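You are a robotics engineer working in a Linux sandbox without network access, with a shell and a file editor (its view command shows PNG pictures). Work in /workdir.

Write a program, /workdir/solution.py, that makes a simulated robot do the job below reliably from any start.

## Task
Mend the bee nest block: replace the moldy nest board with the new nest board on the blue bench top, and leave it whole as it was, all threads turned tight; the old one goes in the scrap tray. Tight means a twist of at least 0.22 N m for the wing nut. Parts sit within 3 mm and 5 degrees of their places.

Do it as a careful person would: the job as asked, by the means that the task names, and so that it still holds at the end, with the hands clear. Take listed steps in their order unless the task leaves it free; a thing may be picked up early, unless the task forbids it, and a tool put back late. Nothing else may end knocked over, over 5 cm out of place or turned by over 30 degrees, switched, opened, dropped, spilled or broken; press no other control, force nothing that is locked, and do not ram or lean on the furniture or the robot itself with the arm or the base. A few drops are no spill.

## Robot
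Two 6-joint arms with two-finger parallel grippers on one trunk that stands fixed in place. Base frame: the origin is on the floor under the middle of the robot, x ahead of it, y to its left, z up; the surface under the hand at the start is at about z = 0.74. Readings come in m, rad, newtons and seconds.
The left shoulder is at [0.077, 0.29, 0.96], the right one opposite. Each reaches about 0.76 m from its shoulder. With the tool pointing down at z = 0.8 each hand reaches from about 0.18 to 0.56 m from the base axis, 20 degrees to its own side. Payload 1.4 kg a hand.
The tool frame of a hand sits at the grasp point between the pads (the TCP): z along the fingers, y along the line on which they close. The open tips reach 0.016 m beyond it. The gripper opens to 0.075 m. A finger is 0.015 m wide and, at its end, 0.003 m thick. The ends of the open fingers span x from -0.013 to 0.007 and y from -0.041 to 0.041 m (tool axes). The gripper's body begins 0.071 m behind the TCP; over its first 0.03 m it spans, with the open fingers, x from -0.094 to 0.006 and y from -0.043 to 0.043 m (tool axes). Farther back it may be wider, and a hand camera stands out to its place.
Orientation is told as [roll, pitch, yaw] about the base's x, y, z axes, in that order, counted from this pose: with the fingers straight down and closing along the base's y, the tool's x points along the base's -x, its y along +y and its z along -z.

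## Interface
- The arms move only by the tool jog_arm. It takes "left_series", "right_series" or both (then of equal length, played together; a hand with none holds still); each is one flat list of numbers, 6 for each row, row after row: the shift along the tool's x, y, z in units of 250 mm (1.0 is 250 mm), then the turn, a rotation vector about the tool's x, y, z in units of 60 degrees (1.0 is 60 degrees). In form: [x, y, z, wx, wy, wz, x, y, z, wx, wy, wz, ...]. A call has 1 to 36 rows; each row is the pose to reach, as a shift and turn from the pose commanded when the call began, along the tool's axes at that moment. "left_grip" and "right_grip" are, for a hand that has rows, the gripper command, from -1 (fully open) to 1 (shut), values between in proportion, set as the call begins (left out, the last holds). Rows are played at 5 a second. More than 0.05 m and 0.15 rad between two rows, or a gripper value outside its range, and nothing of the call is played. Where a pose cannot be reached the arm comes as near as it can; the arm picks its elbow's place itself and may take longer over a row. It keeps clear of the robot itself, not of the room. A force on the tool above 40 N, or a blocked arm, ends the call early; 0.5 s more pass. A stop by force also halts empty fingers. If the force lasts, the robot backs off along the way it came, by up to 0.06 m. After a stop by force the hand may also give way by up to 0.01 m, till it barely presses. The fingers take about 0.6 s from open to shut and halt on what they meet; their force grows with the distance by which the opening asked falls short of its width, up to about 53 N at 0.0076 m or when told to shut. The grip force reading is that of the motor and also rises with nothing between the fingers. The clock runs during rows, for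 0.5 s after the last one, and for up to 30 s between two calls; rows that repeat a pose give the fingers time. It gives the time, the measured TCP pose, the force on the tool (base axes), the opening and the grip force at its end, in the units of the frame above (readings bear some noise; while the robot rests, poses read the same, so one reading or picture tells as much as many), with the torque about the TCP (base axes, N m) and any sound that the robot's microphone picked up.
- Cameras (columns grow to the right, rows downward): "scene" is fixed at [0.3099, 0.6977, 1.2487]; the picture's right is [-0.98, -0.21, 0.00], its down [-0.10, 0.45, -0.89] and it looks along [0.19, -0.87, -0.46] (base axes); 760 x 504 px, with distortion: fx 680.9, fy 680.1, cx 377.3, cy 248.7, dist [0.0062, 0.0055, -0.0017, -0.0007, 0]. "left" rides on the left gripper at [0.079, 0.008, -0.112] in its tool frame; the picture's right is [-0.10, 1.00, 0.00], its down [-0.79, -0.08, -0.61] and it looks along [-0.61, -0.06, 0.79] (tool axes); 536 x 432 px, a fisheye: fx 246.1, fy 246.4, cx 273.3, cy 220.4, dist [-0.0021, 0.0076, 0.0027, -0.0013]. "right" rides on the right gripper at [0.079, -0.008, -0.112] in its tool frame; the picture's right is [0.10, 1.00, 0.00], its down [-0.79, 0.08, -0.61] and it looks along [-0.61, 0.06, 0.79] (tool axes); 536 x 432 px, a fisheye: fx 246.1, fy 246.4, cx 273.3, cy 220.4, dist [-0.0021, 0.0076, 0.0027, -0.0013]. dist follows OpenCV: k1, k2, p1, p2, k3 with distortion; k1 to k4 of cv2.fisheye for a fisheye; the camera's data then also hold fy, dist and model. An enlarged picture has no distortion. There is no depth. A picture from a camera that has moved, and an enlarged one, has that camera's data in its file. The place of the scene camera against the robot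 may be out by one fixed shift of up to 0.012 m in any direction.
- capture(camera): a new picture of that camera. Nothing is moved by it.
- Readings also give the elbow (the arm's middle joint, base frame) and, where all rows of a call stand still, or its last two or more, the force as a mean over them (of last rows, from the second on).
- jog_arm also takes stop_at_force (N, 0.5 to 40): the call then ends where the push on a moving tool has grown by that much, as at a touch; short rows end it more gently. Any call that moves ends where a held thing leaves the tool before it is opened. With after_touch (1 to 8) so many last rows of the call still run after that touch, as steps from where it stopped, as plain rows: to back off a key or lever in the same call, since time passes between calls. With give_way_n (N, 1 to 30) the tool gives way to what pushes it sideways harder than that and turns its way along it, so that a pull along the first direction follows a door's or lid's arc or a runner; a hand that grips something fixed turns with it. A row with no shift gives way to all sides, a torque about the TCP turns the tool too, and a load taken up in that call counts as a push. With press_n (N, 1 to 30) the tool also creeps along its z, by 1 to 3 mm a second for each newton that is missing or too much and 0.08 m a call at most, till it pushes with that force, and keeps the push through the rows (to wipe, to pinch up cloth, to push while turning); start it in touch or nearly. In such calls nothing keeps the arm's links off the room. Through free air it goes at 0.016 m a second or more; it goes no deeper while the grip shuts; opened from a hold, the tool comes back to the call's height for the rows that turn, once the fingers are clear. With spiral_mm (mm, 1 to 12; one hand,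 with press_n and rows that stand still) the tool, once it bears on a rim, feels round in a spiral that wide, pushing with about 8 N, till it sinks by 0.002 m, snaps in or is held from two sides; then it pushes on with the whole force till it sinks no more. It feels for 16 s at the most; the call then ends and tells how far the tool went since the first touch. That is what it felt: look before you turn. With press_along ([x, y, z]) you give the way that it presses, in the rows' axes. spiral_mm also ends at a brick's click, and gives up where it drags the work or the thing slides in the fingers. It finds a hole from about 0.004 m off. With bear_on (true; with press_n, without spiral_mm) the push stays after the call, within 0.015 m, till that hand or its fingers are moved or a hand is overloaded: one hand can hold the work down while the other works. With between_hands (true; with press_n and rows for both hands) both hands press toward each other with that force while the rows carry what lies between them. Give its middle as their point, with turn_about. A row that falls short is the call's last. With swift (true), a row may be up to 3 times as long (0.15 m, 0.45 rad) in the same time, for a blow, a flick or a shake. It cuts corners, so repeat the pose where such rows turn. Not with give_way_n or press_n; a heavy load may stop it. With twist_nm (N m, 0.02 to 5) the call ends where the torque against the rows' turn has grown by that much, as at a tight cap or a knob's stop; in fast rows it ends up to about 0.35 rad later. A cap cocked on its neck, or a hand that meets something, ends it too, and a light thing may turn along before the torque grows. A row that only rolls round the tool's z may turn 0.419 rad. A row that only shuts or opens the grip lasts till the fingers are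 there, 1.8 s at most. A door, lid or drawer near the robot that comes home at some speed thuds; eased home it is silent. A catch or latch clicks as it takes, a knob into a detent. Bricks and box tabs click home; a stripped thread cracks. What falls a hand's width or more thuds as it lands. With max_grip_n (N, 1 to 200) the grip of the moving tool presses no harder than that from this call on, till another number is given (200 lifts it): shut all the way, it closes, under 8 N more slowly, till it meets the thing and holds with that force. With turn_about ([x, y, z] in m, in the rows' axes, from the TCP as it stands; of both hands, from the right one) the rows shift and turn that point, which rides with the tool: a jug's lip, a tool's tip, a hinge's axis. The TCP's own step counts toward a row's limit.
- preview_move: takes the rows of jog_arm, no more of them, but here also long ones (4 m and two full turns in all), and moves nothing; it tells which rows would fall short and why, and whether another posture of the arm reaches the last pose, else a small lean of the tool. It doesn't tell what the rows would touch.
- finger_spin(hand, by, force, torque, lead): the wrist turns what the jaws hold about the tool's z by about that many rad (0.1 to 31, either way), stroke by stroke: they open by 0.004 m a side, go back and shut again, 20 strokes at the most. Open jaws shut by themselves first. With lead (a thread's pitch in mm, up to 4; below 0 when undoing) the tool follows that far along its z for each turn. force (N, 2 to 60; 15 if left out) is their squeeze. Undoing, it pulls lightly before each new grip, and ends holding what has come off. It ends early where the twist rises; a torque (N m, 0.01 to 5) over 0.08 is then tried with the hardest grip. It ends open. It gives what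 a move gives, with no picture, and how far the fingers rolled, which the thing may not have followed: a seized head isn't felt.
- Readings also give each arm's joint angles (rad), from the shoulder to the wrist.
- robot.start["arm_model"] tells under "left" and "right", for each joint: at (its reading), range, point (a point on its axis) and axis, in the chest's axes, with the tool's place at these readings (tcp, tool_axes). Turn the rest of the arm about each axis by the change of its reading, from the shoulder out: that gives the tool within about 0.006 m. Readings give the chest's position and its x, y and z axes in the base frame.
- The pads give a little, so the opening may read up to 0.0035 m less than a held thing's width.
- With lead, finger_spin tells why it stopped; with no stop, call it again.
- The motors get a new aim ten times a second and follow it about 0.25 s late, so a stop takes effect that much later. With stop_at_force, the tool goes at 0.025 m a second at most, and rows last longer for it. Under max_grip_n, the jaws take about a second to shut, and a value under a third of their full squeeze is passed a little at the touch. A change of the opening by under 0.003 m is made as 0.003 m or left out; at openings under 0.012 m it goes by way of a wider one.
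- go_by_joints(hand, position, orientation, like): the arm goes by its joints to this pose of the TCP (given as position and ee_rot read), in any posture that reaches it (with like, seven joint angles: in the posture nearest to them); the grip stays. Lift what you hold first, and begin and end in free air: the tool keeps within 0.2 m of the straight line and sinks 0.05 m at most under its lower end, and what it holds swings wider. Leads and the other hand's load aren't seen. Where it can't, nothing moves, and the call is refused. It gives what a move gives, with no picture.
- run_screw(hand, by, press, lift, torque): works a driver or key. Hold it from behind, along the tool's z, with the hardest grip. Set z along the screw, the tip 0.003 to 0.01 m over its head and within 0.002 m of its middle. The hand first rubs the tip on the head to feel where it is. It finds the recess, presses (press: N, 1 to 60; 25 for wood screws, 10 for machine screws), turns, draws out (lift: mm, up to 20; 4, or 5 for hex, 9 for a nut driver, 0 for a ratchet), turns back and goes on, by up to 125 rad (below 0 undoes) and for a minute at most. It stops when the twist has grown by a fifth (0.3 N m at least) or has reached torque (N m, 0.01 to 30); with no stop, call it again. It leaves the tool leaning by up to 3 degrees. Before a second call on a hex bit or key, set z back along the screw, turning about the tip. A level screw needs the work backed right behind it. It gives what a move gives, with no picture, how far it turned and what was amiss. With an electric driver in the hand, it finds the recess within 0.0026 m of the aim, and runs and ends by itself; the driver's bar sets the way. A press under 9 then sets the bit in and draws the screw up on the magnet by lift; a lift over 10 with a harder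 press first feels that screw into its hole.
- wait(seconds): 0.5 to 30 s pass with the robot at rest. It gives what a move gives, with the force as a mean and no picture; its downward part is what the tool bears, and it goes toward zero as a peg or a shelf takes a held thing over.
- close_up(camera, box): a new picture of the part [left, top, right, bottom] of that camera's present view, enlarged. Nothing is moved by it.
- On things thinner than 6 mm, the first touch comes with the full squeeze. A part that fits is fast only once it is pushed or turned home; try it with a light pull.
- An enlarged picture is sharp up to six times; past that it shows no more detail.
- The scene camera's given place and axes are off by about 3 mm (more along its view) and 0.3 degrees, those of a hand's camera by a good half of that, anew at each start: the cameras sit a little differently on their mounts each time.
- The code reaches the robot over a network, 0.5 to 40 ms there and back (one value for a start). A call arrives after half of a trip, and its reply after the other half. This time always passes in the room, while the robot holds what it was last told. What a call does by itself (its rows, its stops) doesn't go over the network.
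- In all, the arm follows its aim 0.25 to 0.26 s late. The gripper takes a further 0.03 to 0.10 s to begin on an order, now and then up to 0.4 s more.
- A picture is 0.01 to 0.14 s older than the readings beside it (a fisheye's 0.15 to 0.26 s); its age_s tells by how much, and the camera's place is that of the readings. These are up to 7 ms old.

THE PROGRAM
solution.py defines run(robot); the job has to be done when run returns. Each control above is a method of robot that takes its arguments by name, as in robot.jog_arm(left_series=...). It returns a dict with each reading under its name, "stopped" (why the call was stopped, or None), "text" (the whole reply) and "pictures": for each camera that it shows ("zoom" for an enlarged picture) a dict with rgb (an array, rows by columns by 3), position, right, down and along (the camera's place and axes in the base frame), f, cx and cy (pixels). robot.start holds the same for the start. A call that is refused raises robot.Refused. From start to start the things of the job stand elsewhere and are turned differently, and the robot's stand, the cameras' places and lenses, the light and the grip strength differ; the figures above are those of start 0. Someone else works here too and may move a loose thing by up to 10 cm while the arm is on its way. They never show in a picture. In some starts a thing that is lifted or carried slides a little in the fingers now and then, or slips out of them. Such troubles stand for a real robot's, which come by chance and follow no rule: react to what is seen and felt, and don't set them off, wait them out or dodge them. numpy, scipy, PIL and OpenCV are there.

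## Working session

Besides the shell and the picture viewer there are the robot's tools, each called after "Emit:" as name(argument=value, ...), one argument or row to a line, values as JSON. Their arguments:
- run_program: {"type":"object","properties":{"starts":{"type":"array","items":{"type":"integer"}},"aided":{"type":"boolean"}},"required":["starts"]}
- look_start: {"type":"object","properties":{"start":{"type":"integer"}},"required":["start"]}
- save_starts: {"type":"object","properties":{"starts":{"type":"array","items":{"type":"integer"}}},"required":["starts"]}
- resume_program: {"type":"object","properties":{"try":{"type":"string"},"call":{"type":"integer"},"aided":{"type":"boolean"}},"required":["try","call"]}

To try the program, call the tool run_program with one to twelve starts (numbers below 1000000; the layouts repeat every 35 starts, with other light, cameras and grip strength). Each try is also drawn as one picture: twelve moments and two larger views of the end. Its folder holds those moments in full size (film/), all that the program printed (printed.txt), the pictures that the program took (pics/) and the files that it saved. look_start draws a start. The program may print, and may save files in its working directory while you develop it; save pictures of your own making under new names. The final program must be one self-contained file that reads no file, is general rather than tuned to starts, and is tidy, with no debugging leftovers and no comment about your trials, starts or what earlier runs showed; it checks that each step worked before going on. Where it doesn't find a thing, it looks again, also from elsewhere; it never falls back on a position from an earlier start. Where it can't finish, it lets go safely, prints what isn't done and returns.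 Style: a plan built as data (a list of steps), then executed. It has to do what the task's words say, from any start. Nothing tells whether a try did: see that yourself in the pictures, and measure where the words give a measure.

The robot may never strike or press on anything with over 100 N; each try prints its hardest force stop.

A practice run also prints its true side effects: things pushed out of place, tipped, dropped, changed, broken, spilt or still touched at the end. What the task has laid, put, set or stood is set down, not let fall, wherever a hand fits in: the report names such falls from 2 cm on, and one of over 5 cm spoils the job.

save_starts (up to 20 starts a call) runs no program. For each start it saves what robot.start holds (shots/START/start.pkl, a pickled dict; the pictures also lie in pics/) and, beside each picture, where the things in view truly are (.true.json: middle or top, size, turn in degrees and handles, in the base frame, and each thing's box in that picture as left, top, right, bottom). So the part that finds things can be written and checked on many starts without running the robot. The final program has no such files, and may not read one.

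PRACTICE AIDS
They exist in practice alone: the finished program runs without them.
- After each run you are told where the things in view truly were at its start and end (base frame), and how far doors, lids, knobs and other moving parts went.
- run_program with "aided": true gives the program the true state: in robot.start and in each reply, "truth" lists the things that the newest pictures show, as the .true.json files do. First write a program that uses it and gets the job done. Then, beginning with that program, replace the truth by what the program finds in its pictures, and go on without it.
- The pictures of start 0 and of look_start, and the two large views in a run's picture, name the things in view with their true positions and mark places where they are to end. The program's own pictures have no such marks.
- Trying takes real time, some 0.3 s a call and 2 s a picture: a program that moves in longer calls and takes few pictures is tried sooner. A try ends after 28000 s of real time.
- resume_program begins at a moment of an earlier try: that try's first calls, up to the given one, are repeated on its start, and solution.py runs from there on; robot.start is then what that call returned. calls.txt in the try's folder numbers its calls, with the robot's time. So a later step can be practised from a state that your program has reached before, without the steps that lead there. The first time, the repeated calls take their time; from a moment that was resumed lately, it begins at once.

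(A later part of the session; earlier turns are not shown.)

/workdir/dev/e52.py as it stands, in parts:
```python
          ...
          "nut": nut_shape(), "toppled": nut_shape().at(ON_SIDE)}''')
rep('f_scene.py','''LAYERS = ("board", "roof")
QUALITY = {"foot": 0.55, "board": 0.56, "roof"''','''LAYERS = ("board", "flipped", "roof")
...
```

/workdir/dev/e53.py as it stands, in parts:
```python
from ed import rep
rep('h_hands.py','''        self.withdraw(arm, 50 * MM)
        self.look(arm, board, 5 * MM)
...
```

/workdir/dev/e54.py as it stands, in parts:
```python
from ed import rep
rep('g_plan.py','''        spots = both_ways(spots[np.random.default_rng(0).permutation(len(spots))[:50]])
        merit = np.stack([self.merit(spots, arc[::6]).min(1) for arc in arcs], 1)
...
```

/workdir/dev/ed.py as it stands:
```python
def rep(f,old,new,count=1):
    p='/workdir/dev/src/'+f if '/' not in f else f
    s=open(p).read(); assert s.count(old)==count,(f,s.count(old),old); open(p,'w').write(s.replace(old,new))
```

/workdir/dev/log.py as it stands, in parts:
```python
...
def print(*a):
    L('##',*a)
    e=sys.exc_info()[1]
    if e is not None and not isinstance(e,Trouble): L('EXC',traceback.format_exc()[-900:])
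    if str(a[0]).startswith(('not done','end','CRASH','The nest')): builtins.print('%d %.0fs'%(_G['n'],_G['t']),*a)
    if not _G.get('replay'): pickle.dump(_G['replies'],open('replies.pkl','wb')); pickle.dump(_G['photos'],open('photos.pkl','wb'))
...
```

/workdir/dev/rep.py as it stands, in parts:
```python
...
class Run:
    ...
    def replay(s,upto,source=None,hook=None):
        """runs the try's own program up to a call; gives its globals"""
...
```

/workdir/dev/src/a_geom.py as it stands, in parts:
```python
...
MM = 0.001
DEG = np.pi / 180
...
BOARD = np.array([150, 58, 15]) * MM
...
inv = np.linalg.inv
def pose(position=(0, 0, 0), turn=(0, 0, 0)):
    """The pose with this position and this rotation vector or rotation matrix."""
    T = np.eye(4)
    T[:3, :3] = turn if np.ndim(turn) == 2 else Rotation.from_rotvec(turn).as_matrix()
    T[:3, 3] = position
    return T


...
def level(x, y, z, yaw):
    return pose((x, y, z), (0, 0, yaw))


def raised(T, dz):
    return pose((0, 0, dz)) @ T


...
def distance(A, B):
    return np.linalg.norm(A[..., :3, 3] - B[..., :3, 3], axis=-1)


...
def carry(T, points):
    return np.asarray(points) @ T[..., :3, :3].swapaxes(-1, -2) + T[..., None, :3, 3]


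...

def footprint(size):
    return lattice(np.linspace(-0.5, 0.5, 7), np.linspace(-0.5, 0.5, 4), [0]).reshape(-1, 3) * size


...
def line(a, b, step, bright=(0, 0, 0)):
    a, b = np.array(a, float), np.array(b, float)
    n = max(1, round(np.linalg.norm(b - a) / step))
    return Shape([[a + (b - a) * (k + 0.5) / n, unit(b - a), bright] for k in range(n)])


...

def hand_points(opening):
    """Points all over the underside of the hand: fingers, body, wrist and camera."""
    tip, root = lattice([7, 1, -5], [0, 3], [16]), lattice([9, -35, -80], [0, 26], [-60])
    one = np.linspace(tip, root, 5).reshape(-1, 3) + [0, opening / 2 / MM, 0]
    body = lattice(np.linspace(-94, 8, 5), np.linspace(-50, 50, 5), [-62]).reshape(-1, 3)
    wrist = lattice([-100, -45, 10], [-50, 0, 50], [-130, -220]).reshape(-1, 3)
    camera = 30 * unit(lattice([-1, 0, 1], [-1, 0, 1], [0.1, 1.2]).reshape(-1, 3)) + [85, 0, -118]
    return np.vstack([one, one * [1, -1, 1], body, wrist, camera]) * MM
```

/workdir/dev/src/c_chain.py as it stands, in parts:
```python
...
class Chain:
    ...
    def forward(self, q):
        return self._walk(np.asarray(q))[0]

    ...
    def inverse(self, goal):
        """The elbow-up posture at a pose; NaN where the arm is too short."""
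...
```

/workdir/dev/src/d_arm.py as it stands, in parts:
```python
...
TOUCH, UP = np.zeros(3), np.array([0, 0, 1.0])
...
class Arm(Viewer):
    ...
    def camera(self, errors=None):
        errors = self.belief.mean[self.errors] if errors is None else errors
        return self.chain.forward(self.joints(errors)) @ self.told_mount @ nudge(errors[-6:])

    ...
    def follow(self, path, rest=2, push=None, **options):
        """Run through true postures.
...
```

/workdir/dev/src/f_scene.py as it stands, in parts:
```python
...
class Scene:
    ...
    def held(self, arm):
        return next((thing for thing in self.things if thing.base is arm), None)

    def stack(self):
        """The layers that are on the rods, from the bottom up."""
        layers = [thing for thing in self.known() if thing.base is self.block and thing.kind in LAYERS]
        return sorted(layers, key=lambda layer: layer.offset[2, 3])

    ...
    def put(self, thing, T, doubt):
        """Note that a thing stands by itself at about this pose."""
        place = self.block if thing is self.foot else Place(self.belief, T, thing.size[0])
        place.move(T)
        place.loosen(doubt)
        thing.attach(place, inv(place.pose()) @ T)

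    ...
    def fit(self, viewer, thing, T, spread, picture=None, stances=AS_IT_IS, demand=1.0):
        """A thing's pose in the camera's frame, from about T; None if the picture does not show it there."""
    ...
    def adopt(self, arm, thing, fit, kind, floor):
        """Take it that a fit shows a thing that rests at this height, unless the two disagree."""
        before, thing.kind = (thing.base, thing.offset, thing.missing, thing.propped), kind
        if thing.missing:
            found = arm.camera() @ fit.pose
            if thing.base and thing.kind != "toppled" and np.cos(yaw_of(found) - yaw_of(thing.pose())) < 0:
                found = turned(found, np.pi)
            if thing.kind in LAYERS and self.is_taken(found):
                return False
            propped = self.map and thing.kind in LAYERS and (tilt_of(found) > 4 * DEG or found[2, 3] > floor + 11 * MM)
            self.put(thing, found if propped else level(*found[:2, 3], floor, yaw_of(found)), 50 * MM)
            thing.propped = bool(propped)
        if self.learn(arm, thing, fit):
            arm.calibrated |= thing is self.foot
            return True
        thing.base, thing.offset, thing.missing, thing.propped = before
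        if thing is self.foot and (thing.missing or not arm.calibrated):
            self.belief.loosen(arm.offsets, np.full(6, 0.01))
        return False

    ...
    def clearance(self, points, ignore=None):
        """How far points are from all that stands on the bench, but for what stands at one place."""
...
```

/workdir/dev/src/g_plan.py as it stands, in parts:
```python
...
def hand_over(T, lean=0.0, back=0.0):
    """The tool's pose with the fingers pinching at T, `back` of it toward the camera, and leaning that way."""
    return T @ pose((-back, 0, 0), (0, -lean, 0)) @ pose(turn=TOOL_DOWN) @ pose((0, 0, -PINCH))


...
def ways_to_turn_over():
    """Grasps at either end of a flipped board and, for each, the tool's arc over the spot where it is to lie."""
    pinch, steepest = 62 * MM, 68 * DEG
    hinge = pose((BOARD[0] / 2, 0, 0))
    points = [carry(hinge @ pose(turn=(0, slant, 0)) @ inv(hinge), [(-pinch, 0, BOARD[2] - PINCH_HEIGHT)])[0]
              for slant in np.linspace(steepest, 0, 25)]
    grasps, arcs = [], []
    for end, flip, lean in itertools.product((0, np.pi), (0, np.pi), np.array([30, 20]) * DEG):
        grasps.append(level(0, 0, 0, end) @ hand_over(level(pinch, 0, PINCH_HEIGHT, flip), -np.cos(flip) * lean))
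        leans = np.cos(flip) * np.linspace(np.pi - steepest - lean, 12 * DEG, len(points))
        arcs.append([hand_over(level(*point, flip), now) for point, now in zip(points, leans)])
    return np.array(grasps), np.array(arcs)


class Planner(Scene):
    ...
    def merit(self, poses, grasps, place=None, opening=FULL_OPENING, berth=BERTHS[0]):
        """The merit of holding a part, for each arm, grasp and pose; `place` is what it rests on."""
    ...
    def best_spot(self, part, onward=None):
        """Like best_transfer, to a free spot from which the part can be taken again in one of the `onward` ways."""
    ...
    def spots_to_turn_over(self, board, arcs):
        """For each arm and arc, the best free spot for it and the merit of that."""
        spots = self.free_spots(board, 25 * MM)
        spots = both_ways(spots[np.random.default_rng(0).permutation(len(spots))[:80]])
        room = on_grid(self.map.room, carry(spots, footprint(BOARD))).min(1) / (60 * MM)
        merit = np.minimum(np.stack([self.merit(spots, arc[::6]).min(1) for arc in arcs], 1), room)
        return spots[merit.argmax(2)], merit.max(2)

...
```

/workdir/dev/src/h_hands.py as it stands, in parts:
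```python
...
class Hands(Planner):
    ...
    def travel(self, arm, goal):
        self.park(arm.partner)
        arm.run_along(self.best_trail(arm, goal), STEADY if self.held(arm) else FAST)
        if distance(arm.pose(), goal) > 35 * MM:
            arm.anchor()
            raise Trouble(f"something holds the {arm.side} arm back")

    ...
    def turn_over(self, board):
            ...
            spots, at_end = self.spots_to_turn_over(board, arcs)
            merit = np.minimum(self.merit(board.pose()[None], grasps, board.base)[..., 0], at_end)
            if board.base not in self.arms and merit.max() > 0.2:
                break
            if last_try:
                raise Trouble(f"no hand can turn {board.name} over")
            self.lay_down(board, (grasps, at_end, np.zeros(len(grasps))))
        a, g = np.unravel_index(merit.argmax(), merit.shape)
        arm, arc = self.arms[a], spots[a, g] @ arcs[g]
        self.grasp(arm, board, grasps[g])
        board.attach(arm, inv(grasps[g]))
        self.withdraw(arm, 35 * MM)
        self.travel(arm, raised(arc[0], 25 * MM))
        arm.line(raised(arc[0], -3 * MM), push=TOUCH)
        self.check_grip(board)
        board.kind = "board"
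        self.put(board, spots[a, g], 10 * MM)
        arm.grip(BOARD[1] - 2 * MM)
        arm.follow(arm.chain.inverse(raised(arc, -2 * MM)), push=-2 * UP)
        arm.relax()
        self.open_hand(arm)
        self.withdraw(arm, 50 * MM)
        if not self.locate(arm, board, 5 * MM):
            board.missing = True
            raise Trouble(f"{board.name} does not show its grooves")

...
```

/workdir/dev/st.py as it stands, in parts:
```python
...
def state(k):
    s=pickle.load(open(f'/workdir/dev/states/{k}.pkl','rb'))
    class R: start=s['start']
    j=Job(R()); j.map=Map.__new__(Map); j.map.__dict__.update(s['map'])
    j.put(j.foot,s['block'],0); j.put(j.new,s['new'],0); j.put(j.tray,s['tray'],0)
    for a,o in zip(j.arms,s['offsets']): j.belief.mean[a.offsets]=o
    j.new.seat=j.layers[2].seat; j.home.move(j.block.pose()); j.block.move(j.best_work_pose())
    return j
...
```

```bash
cd /workdir/runs; echo == 264; sed -n '/done: flip/,$p' 055_start264/log.txt | grep -v "fit the" | cut -c1-170 | head -60; echo == 27; sed -n '/done: near/,$p' 055_start27/log.txt | grep -v "fit the" | cut -c1-170 | head -125
```

```text
== 264
  55   73.4 ## done: flip
  55   73.4  transfer the new nest board 1.00 right grasp (16.7 -0.0 19.9 | -0.0 t172.0) (490.6 -102.2 845.0 | -128.6 t0.0)
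  57   85.3   travel r (302.1 92.1 800.8 | -79.6 t171.7) err [-1.3  0.7  0.9  5.7 -1.9  4. ]
  58   85.3    learn (298.0 107.5 740.0 | -79.5 t0.0) TRUE d[-7.  -3.5  1.5] yaw -0 tilt 179 
  59   87.2     line r go [ -3.5   0.6 -14.9] err [ 0.2 -0.7  0.2 -2.9 -3.2 -0.1]
  60   87.2    learn (297.8 107.9 740.0 | -79.5 t0.0) TRUE d[-6.8 -3.9  1.5] yaw -1 tilt 179 
  61   89.2     line r go [ -0.3   1.2 -21.9] err [-0.6 -0.2  1.4 -2.1  3.3 -0.7]
  62   89.2    learn (297.8 108.0 740.0 | -79.5 t0.0) TRUE d[-6.8 -4.   1.5] yaw -1 tilt 179 
  63   90.8     line r go [ 0.6  0.3 -1.4] err [-0.7 -0.5 -0.3 -3.7  2.5  4.9]
  64   92.1     grip 0 -> 57.3 F 50.6 moved [ 0.4  0.4  0.   1.8 -1.4 -0.3]
  65   94.2     line r go [ 0.  0. 35.] err [ -1.2  -2.   -3.6 -11.1   6.5  -0.1]
  66   94.2   held the new nest board moved [-0.3 -0.   0.2 -7.7  0.7 -0.3] w 57.3 (296.1 106.0 771.4 | -79.5 t1.1) TRUE d[-7.2 -4.1  1.1] yaw -1 tilt 179
  67  100.1   travel r (480.9 -115.4 868.8 | -128.4 t171.9) err [ 0.9  0.1  4.4 -0.9 -6.5 -2.7]
  67  100.1 ## DROP (-40.6 -110.9 109.4 | 170.9 t0.4)
  68  101.4     grip 75 -> 75.0 F 0.0 moved [-0.4 -0.3 -0.4 -0.6  1.6 -1.5]
  68  101.4  lose the new nest board (491.3 -102.5 849.0 | -128.9 t0.3) -> (491.3 -102.5 740.0 | -128.9 t0.0) 
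  68  101.4 ## trying to drop: dropped
  71  105.6     line r go [ 0.  0. 52.] err [-0.5 -0.1 -1.9 -1.6  3.9  0. ]
  73  105.6    learn (416.6 -11.0 740.0 | 60.6 t0.0) TRUE d[-11.6  -4.   -0.5] yaw -1 tilt 0 
  73  105.6  spot? the block right True (416.6 -11.0 740.0 | 60.6 t0.0) TRUE d[-11.6  -4.   -0.5] yaw -1 tilt 0
  77  105.6    learn (492.0 -102.0 740.0 | -128.1 t0.0) TRUE d[-12.   -5.  111.5] yaw -1 tilt 179 
  77  105.6  spot? the new nest board right True (492.0 -102.0 740.0 | -128.1 t0.0) TRUE d[-12.   -5.  111.5] yaw -1 tilt 179
  77  105.6 ## done: drop
  77  105.6 ## KIND flipped flipped
  78  111.8   travel r (450.5 -156.8 797.1 | -128.3 t150.1) err [ 0.5 -1.3 -1.3  0.2  1.9 -2.4]
  79  111.8    learn (493.8 -100.9 740.0 | -128.1 t0.0) TRUE d[-13.8  -6.1 111.5] yaw -1 tilt 179 
  80  113.6     line r go [  0.1   2.2 -18.4] err [-0.4 -0.6 -0.   1.2 -0.2 -4.2]
  81  113.6    learn (493.6 -101.1 740.0 | -128.0 t0.0) TRUE d[-13.6  -5.9 111.5] yaw -1 tilt 179 
  82  115.6     line r go [  0.5   0.5 -21.6] err [-0.8 -0.1  0.7 -0.2  4.3 -1.2]
  83  115.6    learn (493.7 -101.1 740.0 | -128.0 t0.0) TRUE d[-13.7  -5.9 111.5] yaw -1 tilt 179 
  84  117.0     grip 0 -> 57.3 F 51.3 moved [ 0.3  0.4  0.1  1.2 -1.6  1.6]
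  85  119.2     line r go [ 0.  0. 35.] err [-3.2 -1.2 -3.6 -4.  11.6 -0.5]
  86  126.2   travel r (297.2 -162.9 893.7 | 101.8 t98.2) err [ 0.3 -0.9 -2.6 -3.  -4.9  1.4]
  87  128.4     line r go [ -0.3   0.9 -25.4] err [ 1.7  0.8  2.2  2.4  0.7 -8.2]
  88  129.7     grip 56 -> 57.8 F 13.1 moved [ 0.7  0.  -0.9  2.2  9.  -2.5]
  91  137.8     grip 75 -> 74.7 F 0.1 moved [-0.  0. -0. -0.  0.  0.]
  92  140.2     line r go [ 0.  0. 50.] err [ 2.  -0.1 -0.4 -0.4 -4.   0.2]
  93  140.2    learn (298.0 -169.6 740.0 | 100.1 t0.0) TRUE d[-14.   -0.4  -0.5] yaw -0 tilt 0 
  93  140.2 ## done: back
  93  140.2 ## done: aside
  96  145.7     line r go [  0.    0.  113.6] err [ 0.3 -0.1  0.6 -0.2 -0.9 -0.4]
  97  148.5 ## done: take the hands away
  97  148.5 ## end real 154 s
== 27
  27   26.8 ## done: near
  29   36.1   travel l (458.9 133.2 797.9 | 172.6 t150.0) err [-0.6  0.1 -0.5  0.3  0.1 -0.4]
  30   36.1    learn (526.7 123.5 740.0 | 172.7 t0.0) TRUE d[-1.7  5.5 -0.5] yaw 0 tilt 0 
  31   38.0     line l go [ -0.3  -4.  -16.8] err [-1.7 -0.5 -1.5  1.2  5.5 -2.2]
  32   38.0    learn (526.5 124.0 740.0 | 172.6 t0.0) TRUE d[-1.5  5.  -0.5] yaw 0 tilt 0 
  33   40.0     line l go [  1.6   0.7 -20.5] err [ 0.3  0.7 -0.4  3.3  2.7 -1.1]
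  34   40.0    learn (526.2 124.2 740.0 | 172.6 t0.0) TRUE d[-1.2  4.8 -0.5] yaw 0 tilt 0 
  35   41.4     grip 0 -> 57.2 F 57.8 moved [ 0.5 -0.1  0.2 -0.6 -2.   0.2]
  36   43.5     line l go [ 0.  0. 35.] err [-2.5  1.1 -2.9  4.7 11.2 -0.3]
  37   50.0   travel l (289.1 -35.7 892.7 | -119.7 t99.0) err [-1.8  0.2 -3.6 15.1 -8.1  2.2]
  38   52.1     line l go [  1.8  -0.2 -24.4] err [  1.4   2.3  11.2 -33.9  30.1  -1.2]
  39   53.4     grip 56 -> 57.6 F 14.7 moved [-0.2  0.4  0.5 -7.8  2.8 -1.9]
  42   61.5     grip 75 -> 74.8 F 0.0 moved [-2.   1.2  0.   4.9  8.2 -1.4]
  43   63.9     line l go [ 0.  0. 50.] err [ 0.5 -0.3  0.1  0.4  0.6 -1.6]
  44   63.9 ## trying to flip: the new nest board does not show its grooves
  46   68.4     line l go [  0.    0.  111.8] err [ 1.  -0.4 -1.1 -0.3 -0.4 -2.8]
  50   69.3    learn (405.0 -67.8 740.0 | 59.5 t0.0) TRUE d[-70.  -83.2  -0.5] yaw 14 tilt 0 REJECTED
  51   69.3  spot? the block left False  
  55   69.3    learn (291.0 -20.7 740.0 | -120.6 t0.0) TRUE d[ 4.   2.7 -0.5] yaw 1 tilt 180 
  55   69.3  spot? the new nest board left True (291.0 -20.7 740.0 | -120.6 t0.0) TRUE d[ 4.   2.7 -0.5] yaw 1 tilt 180
  55   69.3 ## done: flip
  55   69.3  transfer the new nest board 1.00 right grasp (16.7 -0.0 19.9 | -0.0 t172.0) (470.3 -129.2 845.0 | -106.6 t0.0)
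  57   81.6   travel r (285.1 -29.1 813.3 | -120.3 t171.4) err [ 2.6  5.9 13.4  8.3 -7.5  5.3]
  58   81.6    learn (293.0 -19.3 740.0 | -120.4 t0.0) TRUE d[ 2.   1.3 -0.5] yaw 0 tilt 180 
  59   83.6     line r go [  0.5  -3.9 -29.5] err [  0.6   3.2  26.1   0.5 -13.2  -3.3]
  60   83.6    learn (293.2 -19.6 740.0 | -120.5 t0.0) TRUE d[ 1.8  1.6 -0.5] yaw 0 tilt 180 
  61   86.4     line r go [ -0.6  -4.1 -50.1] err [  3.5   6.6   1.6  27.5 -13.7   5.2]
  62   86.4    learn (293.0 -19.1 740.0 | -120.4 t0.0) TRUE d[ 2.   1.1 -0.5] yaw 0 tilt 180 
  63   88.0     line r go [-3.9 -6.  -0.2] err [  3.4   5.2   0.4  21.9 -11.3   3.9]
  64   89.5     line r go [-3.4 -5.2 -0.4] err [  3.6   5.3   0.3  22.6 -12.4   2.9]
  65   91.0     line r go [-3.6 -5.3 -0.3] err [  3.8   5.4   0.   23.9 -13.8   3. ]
  66   92.5     line r go [-3.8 -5.4 -0. ] err [  3.8   5.3   0.   23.5 -14.    2.8]
  67   94.1     line r go [-3.8 -5.3 -0. ] err [  3.4   5.1   0.1  22.1 -12.7   2.8]
  68   95.6     line r go [-3.4 -5.1 -0.1] err [  2.9   4.5   0.2  19.2 -10.7   2. ]
  68   95.6 ## trying to drop: the fingers did not get round the new nest board
  71  101.7     line r go [  0.    0.  159.9] err [-1.6 -0.2 -0.1 -0.3 10.3  5.5]
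  71  101.7  transfer the new nest board 1.00 right grasp (31.7 -0.0 19.9 | -0.0 t172.0) (476.6 -161.2 845.0 | -111.4 t0.0)
  72  104.2   travel r (287.5 -34.0 807.9 | -120.2 t168.1) err [ 10.5  12.4   8.   54.4 -43.    2.4]
  73  104.2    learn (290.4 -17.5 740.0 | -121.5 t0.0) TRUE d[ 3.6 -0.5 -0.5] yaw 1 tilt 180 
  74  106.2     line r go [-14.  -10.3 -25.4] err [ 12.4  13.1   4.6  50.  -49.   14. ]
  75  106.2    learn (290.7 -18.2 740.0 | -121.7 t0.0) TRUE d[ 3.3  0.2 -0.5] yaw 1 tilt 180 
  76  108.6     line r go [-12.9 -14.6 -26.8] err [  9.   12.3   4.1  49.8 -35.5   4.5]
  77  108.6    learn (291.4 -18.1 740.0 | -121.7 t0.0) TRUE d[ 2.6  0.1 -0.5] yaw 1 tilt 180 
  77  108.6 ## trying to drop: the fingers did not get round the new nest board
  80  114.8     line r go [  0.   0. 156.] err [-1.9 -0.6 -2.4 -2.7 10.5  1.5]
  80  114.8  transfer the new nest board 1.00 right grasp (18.3 -0.0 19.5 | -0.0 t164.0) (474.4 -153.6 845.0 | -135.2 t0.0)
  81  117.2   travel r (284.0 -32.6 799.6 | -122.2 t163.8) err [ 2.2  1.1  0.   3.7 -1.4 -8.2]
  82  117.2    learn (287.9 -15.9 740.0 | -123.8 t0.0) TRUE d[ 3.1 -0.1 -0.5] yaw 1 tilt 180 
  83  119.0     line r go [ -6.2   2.1 -17.3] err [  6.    2.6  -0.9   1.5 -25.3   2.3]
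  84  119.0    learn (287.4 -15.5 740.0 | -123.8 t0.0) TRUE d[ 3.6 -0.5 -0.5] yaw 1 tilt 180 
  85  121.0     line r go [ -6.5  -1.8 -20.8] err [ -2.   -3.2  -2.2 -13.8   6.5   2.1]
  86  121.0    learn (287.9 -16.0 740.0 | -123.8 t0.0) TRUE d[ 3.1 -0.  -0.5] yaw 1 tilt 180 
  87  122.6     line r go [2.5 3.  2.5] err [-1.7 -1.6 -1.4 -8.9  5.1 -3.3]
  88  124.1     line r go [1.7 1.6 1.4] err [-0.6 -1.8 -0.7 -5.3  5.5 -3.9]
  89  125.6     line r go [0.6 1.8 0.7] err [-0.3 -1.2 -0.3 -3.2  3.3 -1.4]
  90  126.9     grip 0 -> 57.2 F 57.6 moved [ 0.   0.5 -0.1  3.  -0.2  0.5]
  91  129.0     line r go [ 0.  0. 35.] err [-2.3 -2.8 -2.3 -9.5  7.6 -0.3]
  92  129.0   held the new nest board moved [ 0.3 -0.1 -0.4 -4.  -1.2 -1.6] w 57.2 (285.3 -19.3 772.1 | -124.0 t0.8) TRUE d[ 2.6 -0.8  0.4] yaw -0 tilt 179
  93  134.2   travel r (456.9 -170.5 859.4 | -135.6 t165.3) err [-4.4 -3.7 -5.2 -7.4 22.9 -5.4]
  93  134.2 ## DROP (-45.6 -101.1 99.4 | 165.0 t1.4)
  94  135.6 SOUND heard: thud
  94  135.6     grip 75 -> 75.0 F 0.0 moved [-0.2 -0.2 -0.1 -0.8  0.9  0. ]
  94  135.6  lose the new nest board (469.5 -157.7 839.3 | -135.5 t1.4) -> (469.5 -157.7 740.0 | -135.5 t0.0) 
  94  135.6 ## trying to drop: dropped
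  97  139.9     line r go [ 0.   0.  60.8] err [-0.3 -0.2  1.4 -3.1  8.6  1.3]
 100  139.9    learn (405.7 -66.9 740.0 | 59.6 t0.0) TRUE d[-78.7 -99.1  -0.5] yaw 20 tilt 0 REJECTED
 102  139.9    learn (405.7 -66.9 740.0 | 59.6 t0.0) TRUE d[-78.7 -99.1  -0.5] yaw 20 tilt 0 REJECTED
 102  139.9  spot? the block right False  
 106  139.9    learn (471.0 -157.5 740.0 | -128.5 t0.0) TRUE d[ 1.   1.5 -0.5] yaw 1 tilt 180 
 106  139.9  spot? the new nest board right True (471.0 -157.5 740.0 | -128.5 t0.0) TRUE d[ 1.   1.5 -0.5] yaw 1 tilt 180
 106  139.9 ## done: drop
 106  139.9 ## KIND flipped flipped
 107  146.8     grip 0 -> 0.0 F 30.1 moved [-0.6 -0.3  0.1 -0.5  2.6 -0.3]
 108  149.1   travel r (468.7 -165.0 813.1 | -89.2 t148.4) err [-2.5 -1.2 -2.  -6.4  9.  -6.7]
 109  149.1    learn (470.7 -157.7 740.0 | -128.5 t0.0) TRUE d[ 1.3  1.7 -0.5] yaw 0 tilt 180 
 110  150.9     line r go [  1.5   0.9 -16.7] err [-2.8 -1.  -3.7 -6.2 12.2 -0.9]
 111  150.9    learn (470.5 -157.7 740.0 | -128.5 t0.0) TRUE d[ 1.5  1.7 -0.5] yaw 1 tilt 180 
 112  152.9     line r go [  2.4   1.  -18.8] err [-1.7 -0.7 -0.2 -4.2  4.2 -0.2]
 113  152.9    learn (470.4 -157.5 740.0 | -128.5 t0.0) TRUE d[ 1.6  1.5 -0.5] yaw 0 tilt 180 
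 114  154.5     line r go [1.3 0.8 0.2] err [-0.2 -0.4 -1.3 -2.7  0.5 -0.2]
 115  155.8     grip 0 -> 0.0 F 30.5 moved [ 0.   0.   0.   0.  -0.1  0. ]
 116  157.3     line r go [ 0.2  0.4 -7.7] err [-1.9 -1.   3.9 -6.2  9.2 -0.3]
 117  159.8     line r go [ 42.5 -18.9  -3.9] err [-15.9   7.7   3.2  24.8  66.8   2.1]
 118  162.2     line r go [ 0.  0. 45.] err [-0.7  0.9 -1.6  5.3  3.7 -3.6]
 119  163.5     grip 75 -> 74.8 F 0.0 moved [-0.5  0.1  0.5  0.2  3.9 -0.9]
 120  163.5    learn (483.3 -163.4 740.0 | -128.4 t0.0) TRUE d[ 0.7  2.4 -0.5] yaw 0 tilt 180 
 120  163.5  spot the new nest board 0.58 right grasp (0.0 0.0 20.0 | -0.0 t180.0) (320.0 -260.0 740.0 | 80.0 t0.0)
 121  169.5   travel r (481.6 -165.1 800.0 | -128.7 t179.5) err [-1.8 -1.7  0.   0.7  8.6 -5.6]
 122  169.5    learn (482.3 -162.3 740.0 | -128.4 t0.0) TRUE d[ 1.7  1.3 -0.5] yaw 0 tilt 180 
 123  171.3     line r go [  0.7   3.  -17.8] err [-0.5 -1.3  0.8 -0.8  8.  -2.6]
 124  171.3    learn (482.5 -162.3 740.0 | -128.4 t0.0) TRUE d[ 1.5  1.3 -0.5] yaw 0 tilt 180 
 125  173.3     line r go [  0.8   1.2 -22.3] err [-1.1 -0.4  1.6 -0.8  6.1  0. ]
 126  173.3    learn (482.5 -162.2 740.0 | -128.4 t0.0) TRUE d[ 1.5  1.2 -0.5] yaw 0 tilt 180 
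 127  174.9     line r go [ 1.2  0.5 -1.5] err [-2.9 -1.6 -3.7 -3.3  5.1 -1. ]
 128  176.4     line r go [2.9 1.6 3.7] err [-0.8 -0.5  1.2 -1.6  4.3 -1. ]
 129  177.7     grip 0 -> 57.2 F 57.9 moved [ 0.  -0.1 -0.  -0.4 -0.2  0.1]
 130  179.8     line r go [ 0.  0. 35.] err [-0.6 -0.2 -2.8 -3.2  8.2 -0. ]
 131  179.8   held the new nest board moved [ 0.3 -0.1  0.  -0.5 -0.8  0.3] w 57.2 (481.3 -162.5 772.2 | -128.3 t0.6) TRUE d[ 1.7  1.5 -0.7] yaw 0 tilt 180
 132  185.6   travel r (329.8 -262.1 800.9 | 78.5 t177.4) err [  9.8  -2.8  -0.3  -4.3 -44.  -25.9]
 133  185.6   held the new nest board moved [ 0.   0.  -0.   1.7 -0.3 -0.1] w 57.2 (330.7 -262.9 779.8 | 78.5 t2.4) TRUE d[3.6 1.8 0.7] yaw 0 tilt 177
 134  187.4     line r go [ -9.8   2.8 -17.7] err [ 10.1  -1.3   0.8  -2.8 -38.2 -12.7]
 135  189.1     line r go [-10.1   1.3 -16.8] err [ 11.   -0.8  14.3  -2.4 -34.9  -9.3]
 135  189.1 ## trying to back: something is in the way of the new nest board
 138  194.8     line r go [  0.    0.  137.1] err [-3.  -0.2  0.6 -4.3  1.6 -2.6]
 138  194.8 ## KIND flipped askew
 138  194.8  spot the new nest board 0.89 right grasp (0.6 0.1 21.2 | -0.1 t179.7) (260.0 -220.0 740.0 | 100.0 t0.0)
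 139  198.8 STOP stopped in row 8 (right hand): the force on the tool passed its limit at 47 N (the readings are from after the stop); the commanded pose is now the me
 139  198.8 ## trying to back: the right arm stopped short: stopped in row 8 (right hand): the force on the tool passed its limit at 47 N (the readings are from after the
 143  203.7     line r go [ 0.   0.  46.7] err [-0.8  0.8 -0.2  0.6 -3.6  1.7]
 143  203.7 ## KIND flipped askew
 143  203.7  spot the new nest board 0.96 right grasp (0.6 0.1 21.2 | -0.1 t179.7) (260.0 -200.0 740.0 | 100.0 t0.0)
 144  207.5 STOP stopped in row 8 (right hand): the force on the tool passed its limit at 42 N (the readings are from after the stop); the commanded pose is now the me
 144  207.5 ## trying to back: the right arm stopped short: stopped in row 8 (right hand): the force on the tool passed its limit at 42 N (the readings are from after the
 148  212.2     line r go [ 0.   0.  37.5] err [-1.5 -0.3 -0.8 -0.8  3.9 -0. ]
 148  212.2 ## KIND flipped askew
 148  212.2  spot the new nest board 0.91 right grasp (0.6 0.1 21.2 | -0.1 t179.7) (260.0 -220.0 740.0 | 100.0 t0.0)
 149  215.9 STOP stopped in row 7 (right hand): the force on the tool passed its limit at 48 N (the readings are from after the stop); the commanded pose is now the me
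 149  215.9 ## trying to back: the right arm stopped short: stopped in row 7 (right hand): the force on the tool passed its limit at 48 N (the readings are from after the
 153  220.8     line r go [ 0.   0.  46.2] err [-0.3 -0.2 -0.5 -0.  -4.5  1.1]
 153  220.8  spot the new nest board 0.99 right grasp (0.6 0.1 21.2 | -0.1 t179.7) (300.0 -200.0 740.0 | 140.0 t0.0)
 154  223.1 STOP stopped in row 8 (right hand): the force on the tool passed its limit at 50 N (the readings are from after the stop); the commanded pose is now the me
 154  223.1 ## trying to back: the right arm stopped short: stopped in row 8 (right hand): the force on the tool passed its limit at 50 N (the readings are from after the
 158  227.9     line r go [ 0.   0.  51.3] err [ 0.5  0.1  0.1 -0.1  0.5  0. ]
 158  227.9 ## KIND flipped askew
 158  227.9  spot the new nest board 0.91 right grasp (0.6 0.1 21.2 | -0.1 t179.7) (260.0 -200.0 740.0 | 100.0 t0.0)
```

View /workdir/runs/055_start27/film.png

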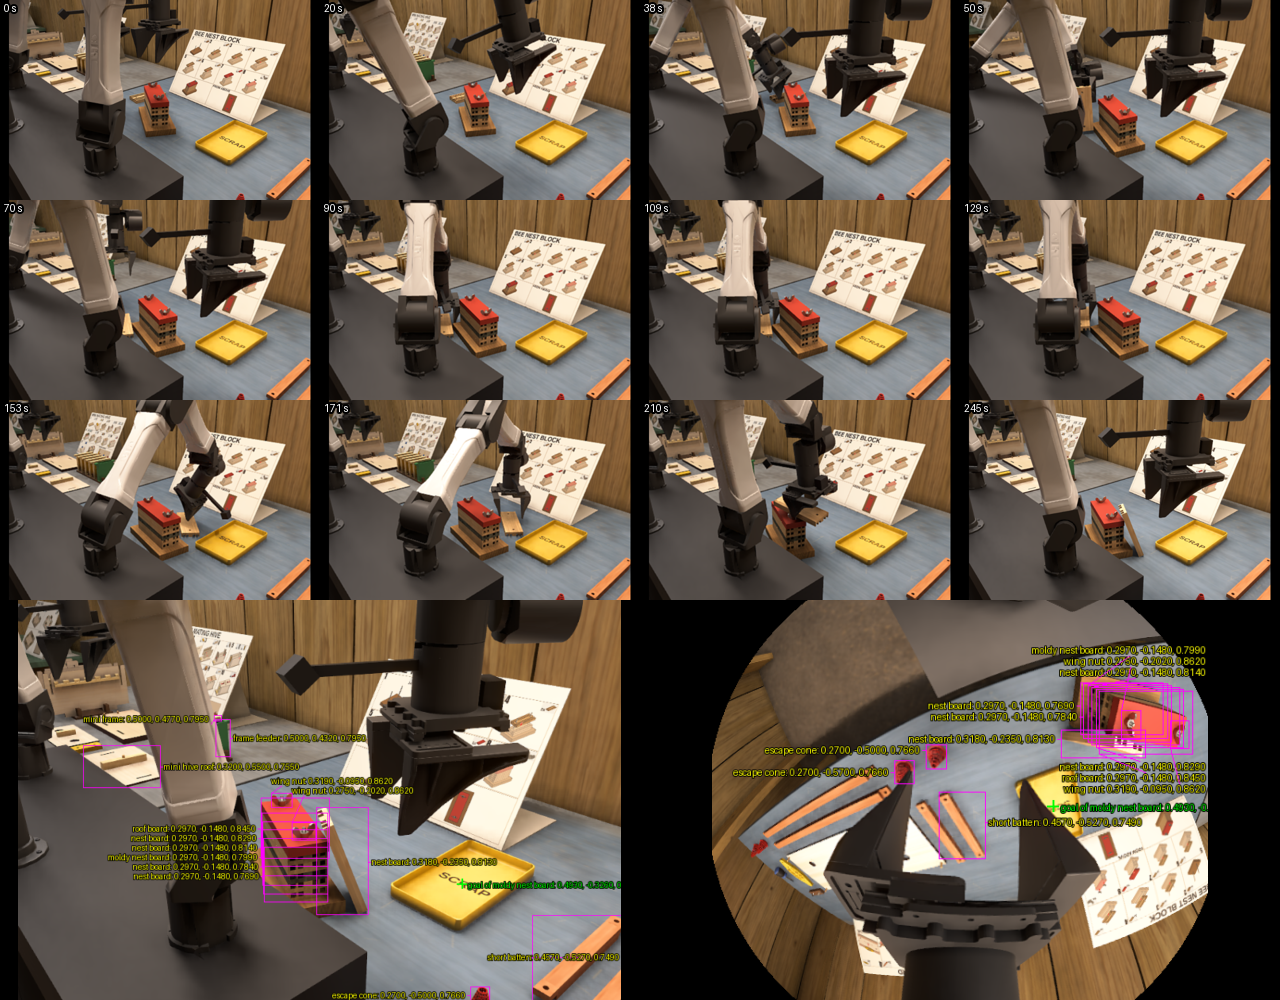

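```bash
cd /workdir/dev; cat q4.py; cat rep.py | head -40; grep -l REJECTED ../runs/*/log.txt | wc -l; grep -H -B1 REJECTED ../runs/0[345]*/log.txt | grep "fit the block" | cut -c1-120 | tail -20
```

```text
import sys; from rep import *
name,upto=sys.argv[1],int(sys.argv[2])
def hook(G): G['_G']['logname']='/tmp/rl_%s.txt'%name
G=Run(name).replay(upto,open('/workdir/solution.py').read(),hook)
print(''.join(l[:170]+'\n'*(len(l)>170) for l in open('/tmp/rl_%s.txt'%name).readlines()[-int(sys.argv[3]):]))
# replay helpers
import sys,os; sys.path.insert(0,'/workdir/dev')
from lib import *
import builtins
class Stop(BaseException): pass
class Run:
    def __init__(s,name):
        s.dir=f'/workdir/runs/{name}'; s.R=pickle.load(open(s.dir+'/replies.pkl','rb'))
        s.files=sorted(glob.glob(s.dir+'/pics/*.png'),key=lambda f:int(os.path.basename(f).split('_')[0]))
        s.bysum={}; s.next=0
    def rgb(s,total,cam):
        while total not in s.bysum and s.next<len(s.files):
            f=s.files[s.next]; s.next+=1; s.bysum[int(cv2.imread(f).sum(dtype=np.int64))]=f
        return cv2.imread(s.bysum[total])[...,::-1].copy()
    def reply(s,k):
        name,args,rep=s.R[k]
        if isinstance(rep,str) or k==0: return rep
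        rep=dict(rep); rep['pictures']={c:({**p,'rgb':s.rgb(p['sum'],c)} if name in('capture','close_up') else p) for c,p in rep['pictures'].items()}
        return rep
    def picture(s,k): return Picture(list(s.reply(k)['pictures'].values())[0])
    def replay(s,upto,source=None,hook=None):
        """runs the try's own program up to a call; gives its globals"""
        run=s
        class Robot:
            class Refused(Exception): pass
            start=run.R[0][2]; k=0
            def __getattr__(r,name):
                def call(**a):
                    r.k+=1
                    if r.k>upto or r.k>=len(run.R): raise Stop()
                    if run.R[r.k][0]!=name: builtins.print('diverged at',r.k,name,run.R[r.k][0]); raise Stop()
                    rep=run.reply(r.k)
                    if isinstance(rep,str): raise r.Refused(rep)
                    return rep
                return call
        G={}; exec(compile(source or open(s.dir+'/solution.py').read(),'sol','exec'),G)
        G['_G'].update(replay=True,logname='/tmp/replay_log.txt')
        if hook: hook(G)
        try: G['run'](Robot())
        except Stop: pass
27
../runs/037_start202/log.txt- 236  436.8    fit the block r q 0.75 d [  2.   -0.1   3.9   0.4 -68.4   0. ] sd [ 0.1  1. 
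../runs/037_start22/log.txt- 373  629.5    fit the block r q 0.63 d [ -0.5   0.5   1.8   1.8 -53.6   5.1] sd [ 0.1  0.4 
../runs/040_start16/log.txt- 299  513.5    fit the block l q 0.74 d [  1.3  -0.9   2.7   8.6 -51.4   0.2] sd [0.1 0.2 0.
../runs/040_start202/log.txt- 485  748.9    fit the block r q 0.62 d [  1.2   0.3   3.1  -9.7 -65.6 173.6] sd [0.1 0.2 0
../runs/040_start22/log.txt- 404  642.5    fit the block r q 0.65 d [  -4.     1.7    2.9   17.   -58.2 -148.5] sd [ 0.1
../runs/040_start22/log.txt- 437  658.0    fit the block r q 0.12 d [  0.4 -20.2  -9.6  45.6 -27.9   8.8] sd [ 1.   0.1 
../runs/044_start0/log.txt-  49   69.7    fit the block l q 0.80 d [   1.1   -4.3    2.8   -3.2    7.3 -153. ] sd [0.1 0
../runs/044_start16/log.txt- 161  215.1    fit the block l q 0.85 d [   2.2    5.8   -0.9    0.8    0.6 -106. ] sd [0.3 
../runs/044_start5/log.txt- 153  205.6    fit the block l q 0.84 d [  0.4   1.7  -1.   -0.   -0.6 -76.8] sd [0.3 0.1 0.2
../runs/044_start9/log.txt- 142  185.3    fit the block l q 0.68 d [ -2.1   4.8   2.6  20.8   1.  -69.5] sd [0.4 0.2 0.2
../runs/049_start250/log.txt- 304  541.3    fit the block l q 0.61 d [  3.1   3.1   0.2   0.9 -58.9 -33.2] sd [0.2 0.2 0
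../runs/050_start22/log.txt- 122  169.8    fit the block r q 0.63 d [  1.   -1.3   0.2 -26.8   2.9   0.7] sd [0.3 0.1 0.
../runs/050_start22/log.txt- 132  180.3    fit the block r q 0.65 d [ 2.3  6.   1.5 55.8 -7.8 -1.3] sd [0.4 0.1 0.4 1.4 
../runs/050_start22/log.txt- 220  261.6    fit the block r q 0.64 d [  1.4  -1.9   0.  -25.8   1.9   0.1] sd [0.3 0.1 0.
../runs/050_start22/log.txt- 376  412.5    fit the block r q 0.64 d [  1.5  -2.6   0.1 -34.7  -0.4   2. ] sd [0.3 0.1 0.
../runs/050_start22/log.txt- 505  522.2    fit the block r q 0.64 d [  1.5  -2.8   0.  -32.4  -0.1  -0.2] sd [0.3 0.2 0.
../runs/050_start22/log.txt- 772  757.0    fit the block r q 0.65 d [   1.    -1.9    0.1  -24.5    2.8 -173.7] sd [0.3 
../runs/055_start27/log.txt-  50   69.3    fit the block l q 0.75 d [ -5.3   5.1   0.4   8.4   3.5 142.7] sd [0.1 0.1 0.
../runs/055_start27/log.txt- 100  139.9    fit the block r q 0.76 d [-10.2  -1.5  -1.    0.3  -0.6 161.2] sd [0.1 0.1 0.
../runs/055_start27/log.txt- 102  139.9    fit the block r q 0.68 d [ -9.6  15.7  -1.1   0.5  -0.  248.6] sd [0.1 0.1 0.
```

```bash
cd /workdir/dev; cat > q9.py <<'EOF'
import sys; from rep import *
for name,upto in (('055_start27',37),('055_start264',86),('054_start3',40)):
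    out=[]
    def hook(G):
        f=G['Planner'].best_trail
        def g(s,arm,goal):
            trail=f(s,arm,goal)
            if s.held(arm):
                t=s.held(arm); tools=arm.chain.forward(trail)
                pb=G['carry'](tools,G['carry'](t.offset,G['footprint'](t.size))); ph=G['carry'](tools,G['hand_points'](arm.opening))
                out.append((G['_G']['n'],len(trail),(s.clearance(pb).min(1)*1e3).round()[::4],(s.clearance(ph).min(1)*1e3).round()[::4],(tools[::4,2,3]*1e3).round(),((pb[...,2].min(1)-.74)*1e3).round()[::4]))
            return trail
        G['Planner'].best_trail=g
    Run(name).replay(upto,None,hook)
    print(name); [print('  ',x) for x in out[-1]]
EOF
python3 q9.py; grep -n "def footprint" -A5 src/a_geom.py; grep -n "def hand_points" -A14 src/*.py; for r in 044_start0 044_start16 050_start22; do grep REJECTED ../runs/$r/log.txt | head -3 | cut -c1-140; done
```

```text
055_start27
   36
   75
   [53. 50. 48. 47. 51. 60. 75. 57.  8. -7. -9. -1. 35. 47. 44. 42. 40. 38. 37.]
   [ 70.  68.  72.  78.  87.  96. 106.  56.  21.  28.  30.  12.  25.  32.  31.  31.  31.  31.  32.]
   [791. 811. 832. 854. 876. 898. 920. 896. 877. 874. 883. 898. 916. 918. 914. 910. 906. 902. 898.]
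   [ 31.  51.  72.  94. 115. 137. 160. 113.  60.  23.   7.  14.  44.  52.  48.  44.  40.  37.  33.]
055_start264
   85
   75
   [24. 40. 48. 48. 48. 53. 66. 27. -1. -6.  8. 26. 36. 38. 35. 32. 29. 27. 25.]
   [23. 31. 36. 41. 46. 54. 67. 48. 63. 76. 86. 85. 60. 54. 52. 49. 47. 45. 42.]
   [791. 811. 832. 854. 876. 898. 920. 888. 866. 866. 880. 900. 917. 918. 914. 910. 906. 902. 898.]
   [ 31.  51.  72.  94. 115. 138. 160. 105.  51.  20.  11.  22.  47.  52.  48.  44.  41.  37.  33.]
054_start3
   39
   75
   [ 62.  66.  76.  79.  80.  86.  98.  99. 108. 114. 106. 119. 122. 119. 118. 117. 115. 114. 113.]
   [ 64.  66.  68.  72.  79.  86. 100. 100.  80.  58.  60.  39.  39.  45.  45.  45.  45.  45.  45.]
   [793. 812. 833. 854. 875. 898. 920. 904. 894. 895. 904. 914. 920. 918. 914. 910. 906. 902. 898.]
   [ 33.  52.  73.  94. 115. 138. 160. 138. 110.  76.  50.  39.  49.  52.  48.  44.  40.  37.  33.]
129:def footprint(size):
130-    return lattice(np.linspace(-0.5, 0.5, 7), np.linspace(-0.5, 0.5, 4), [0]).reshape(-1, 3) * size
131-
132-
133-def gap_to_box(points, T, size):
134-    """How far points are outside a box that stands on a pose."""
src/a_geom.py:274:def hand_points(opening):
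src/a_geom.py-275-    """Points all over the underside of the hand: fingers, body, wrist and camera."""
src/a_geom.py-276-    tip, root = lattice([7, 1, -5], [0, 3], [16]), lattice([9, -35, -80], [0, 26], [-60])
src/a_geom.py-277-    one = np.linspace(tip, root, 5).reshape(-1, 3) + [0, opening / 2 / MM, 0]
src/a_geom.py-278-    body = lattice(np.linspace(-94, 8, 5), np.linspace(-50, 50, 5), [-62]).reshape(-1, 3)
src/a_geom.py-279-    wrist = lattice([-100, -45, 10], [-50, 0, 50], [-130, -220]).reshape(-1, 3)
src/a_geom.py-280-    camera = 30 * unit(lattice([-1, 0, 1], [-1, 0, 1], [0.1, 1.2]).reshape(-1, 3)) + [85, 0, -118]
src/a_geom.py-281-    return np.vstack([one, one * [1, -1, 1], body, wrist, camera]) * MM
  49   69.7    learn (451.8 30.6 740.0 | 59.3 t0.0)  REJECTED
 161  215.1    learn (470.1 131.5 740.0 | 60.0 t0.0)  REJECTED
  86  132.4    learn (437.8 -224.2 740.0 | -101.2 t0.0)  REJECTED
  87  132.4    learn (437.5 -224.0 740.0 | -101.1 t0.0)  REJECTED
  88  132.4    learn (437.6 -224.2 740.0 | -101.2 t0.0)  REJECTED
```

```bash
cd /workdir/dev; cp -r src src_bak14a; grep -n "def distance" -A4 src/a_geom.py; cat > e55.py <<'EOF'
from ed import rep
rep('g_plan.py','''    """Grasps at either end of a flipped board and, for each, the tool's arc over the spot where it is to lie."""
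''','''    """Grasps at either end of a flipped board and, for each, the tool's two arcs over the spot where it is to lie.

    The first swings the board's far end down past upright, the second lowers the held end.
    """
''')
rep('g_plan.py','''        leans = np.cos(flip) * np.linspace(np.pi - steepest - lean, 12 * DEG, len(points))
        arcs.append([hand_over(level(*point, flip), now) for point, now in zip(points, leans)])
''','''        swing, descent = np.cos(flip) * np.linspace([-lean, np.pi - steepest - lean],
                                                    [np.pi - steepest - lean, 12 * DEG], len(points)).T
        arcs.append([[hand_over(level(*points[0] + 30 * MM * UP, flip), now) for now in swing],
                     [hand_over(level(*point, flip), now) for point, now in zip(points, descent)]])
''')
rep('g_plan.py','''        """For each arm and arc, the best free spot for it and the merit of that."""
''','''        """For each arm and pair of arcs, the best free spot for it and the merit of that."""
''')
rep('g_plan.py','''        merit = np.minimum(np.stack([self.merit(spots, arc[::6]).min(1) for arc in arcs], 1), room)
''','''        merit = np.minimum(np.stack([self.merit(spots, np.vstack(pair[:, ::6])).min(1) for pair in arcs], 1), room)
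''')
rep('h_hands.py','''        arm, arc = self.arms[a], spots[a, g] @ arcs[g]
''','''        arm, (swing, descent) = self.arms[a], spots[a, g] @ arcs[g]
''')
rep('h_hands.py','''        self.travel(arm, raised(arc[0], 25 * MM))
        arm.line(raised(arc[0], -3 * MM), push=TOUCH)
''','''        self.travel(arm, swing[0])
        arm.follow(arm.chain.inverse(swing))
        arm.line(raised(descent[0], -3 * MM), push=TOUCH)
''')
rep('h_hands.py','''raised(arc, -2 * MM)''','''raised(descent, -2 * MM)''')
rep('f_scene.py','''        before, thing.kind = (thing.base, thing.offset, thing.missing, thing.propped), kind
        if thing.missing:
            found = arm.camera() @ fit.pose
''','''        found = arm.camera() @ fit.pose
        thing.missing = thing.missing or bool(arm.calibrated and distance(found, thing.pose()) > 30 * MM)
        before, thing.kind = (thing.base, thing.offset, thing.missing, thing.propped), kind
        if thing.missing:
''')
EOF
python3 e55.py; python3 mk.py; awk 'length>120' src/*.py; cat q8.py
```

```text
92:def distance(A, B):
93-    return np.linalg.norm(A[..., :3, 3] - B[..., :3, 3], axis=-1)
94-
95-
96-def yaw_of(T):
2327 lines
from st import *
np.set_printoptions(precision=2,suppress=True)
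G,A=ways_to_turn_over()
OVER=pose((0,0,BOARD[2]),(0,np.pi,0)); h=pose((BOARD[0]/2,0,0))
print([np.abs(h@pose(turn=(0,68*DEG,0))@inv(h)@OVER@G[g]-A[g][0]).max().round(4) for g in range(4)])
for k in (19,16,22,3,7):
    try: j=state(k)
    except Exception: continue
    b=j.new; b.kind='flipped'; t=time.time()
    spots,at=j.spots_to_turn_over(b,A); src=j.merit(b.pose()[None],G,b.base)[...,0]
    print(k,'%.1fs'%(time.time()-t),'\nend',at[:,:4].ravel(),'\nsrc',src.ravel())
    m=np.minimum(src,at)
    if m.max()<.2:
        r=j.best_spot(b,(G,at,np.zeros(8))); print(' via',r[0],r[3][:2,3]); j.put(b,r[3],0); spots,at=j.spots_to_turn_over(b,A); m=np.minimum(j.merit(b.pose()[None],G,b.base)[...,0],at)
    a,g=np.unravel_index(m.argmax(),m.shape); q=j.arms[a].chain.inverse(spots[a,g]@A[g])
    print(' merit',m.max(),a,g,spots[a,g][:2,3],'q0',q[0],'max step',np.abs(np.diff(q,axis=0)).max(0))
```

```bash
cd /workdir/dev; cat > q8.py <<'EOF'
from st import *
np.set_printoptions(precision=2,suppress=True,linewidth=200)
G,A=ways_to_turn_over()
print([(inv(A[g][0][0]@inv(G[g]))[2,2].round(3), (A[g][0][0]@inv(G[g]))[:3,3].round(3)) for g in range(8)])
for k in (19,16,22,3,7,27,8,0,5):
    try: j=state(k)
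    except Exception: continue
    b=j.new; b.kind='flipped'; t=time.time()
    spots,at=j.spots_to_turn_over(b,A); src=j.merit(b.pose()[None],G,b.base)[...,0]
    print(k,'%.1fs'%(time.time()-t),'end',at[:,:4].ravel(),'src',src.max())
    m=np.minimum(src,at)
    if m.max()<.2:
        try: r=j.best_spot(b,(G,at,np.zeros(8)))
        except Trouble as e: print(' ',e); continue
        print(' via',r[0],r[3][:2,3]); j.put(b,r[3],0); spots,at=j.spots_to_turn_over(b,A); m=np.minimum(j.merit(b.pose()[None],G,b.base)[...,0],at)
    a,g=np.unravel_index(m.argmax(),m.shape); T=np.vstack(spots[a,g]@A[g]); q=j.arms[a].chain.inverse(T)
    print(' merit %.2f'%m.max(),a,g,spots[a,g][:2,3],'max step',np.abs(np.diff(q,axis=0)).max(0),'board gap %.0f'%(1e3*j.clearance(carry(T[:25]@inv(G[g]),footprint(BOARD)),b.base).min()))
EOF
python3 q8.py
```

```text
[(np.float64(1.0), array([-0.03,  0.  ,  0.15])), (np.float64(1.0), array([-0.03,  0.  ,  0.15])), (np.float64(1.0), array([-0.03,  0.  ,  0.15])), (np.float64(1.0), array([-0.03, -0.  ,  0.15])), (np.float64(1.0), array([-0.03,  0.  ,  0.15])), (np.float64(1.0), array([-0.03, -0.  ,  0.15])), (np.float64(1.0), array([-0.03,  0.  ,  0.15])), (np.float64(1.0), array([-0.03, -0.  ,  0.15]))]
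16 2.3s end [-1.   -0.19 -1.   -1.   -1.   -1.   -1.   -1.  ] src 1.0
  there is no free spot within reach for the new nest board
22 2.4s end [-1.   -1.   -0.42 -1.   -1.   -1.   -1.   -1.  ] src 1.0
  there is no free spot within reach for the new nest board
3 2.8s end [-1. -1. -1. -1. -1. -1. -1. -1.] src 1.0
  there is no free spot within reach for the new nest board
7 2.6s end [-1. -1. -1. -1. -1. -1. -1. -1.] src 1.0
  there is no free spot within reach for the new nest board
27 2.4s end [-1. -1. -1. -1. -1. -1. -1. -1.] src 1.0
  there is no free spot within reach for the new nest board
8 2.4s end [-1. -1. -1. -1. -1. -1. -1. -1.] src 1.0
  there is no free spot within reach for the new nest board
0 2.8s end [-1.   -1.   -1.   -1.    0.09 -1.   -1.   -1.  ] src 0.19028197141388048
 via 0.07498798441716696 [0.44 0.2 ]
 merit -1.00 0 0 [0.44 0.26] max step [0.04 0.08 0.07 0.13 0.08 0.12] board gap 49
5 2.6s end [-1. -1. -1. -1. -1. -1. -1. -1.] src 1.0
  there is no free spot within reach for the new nest board
```

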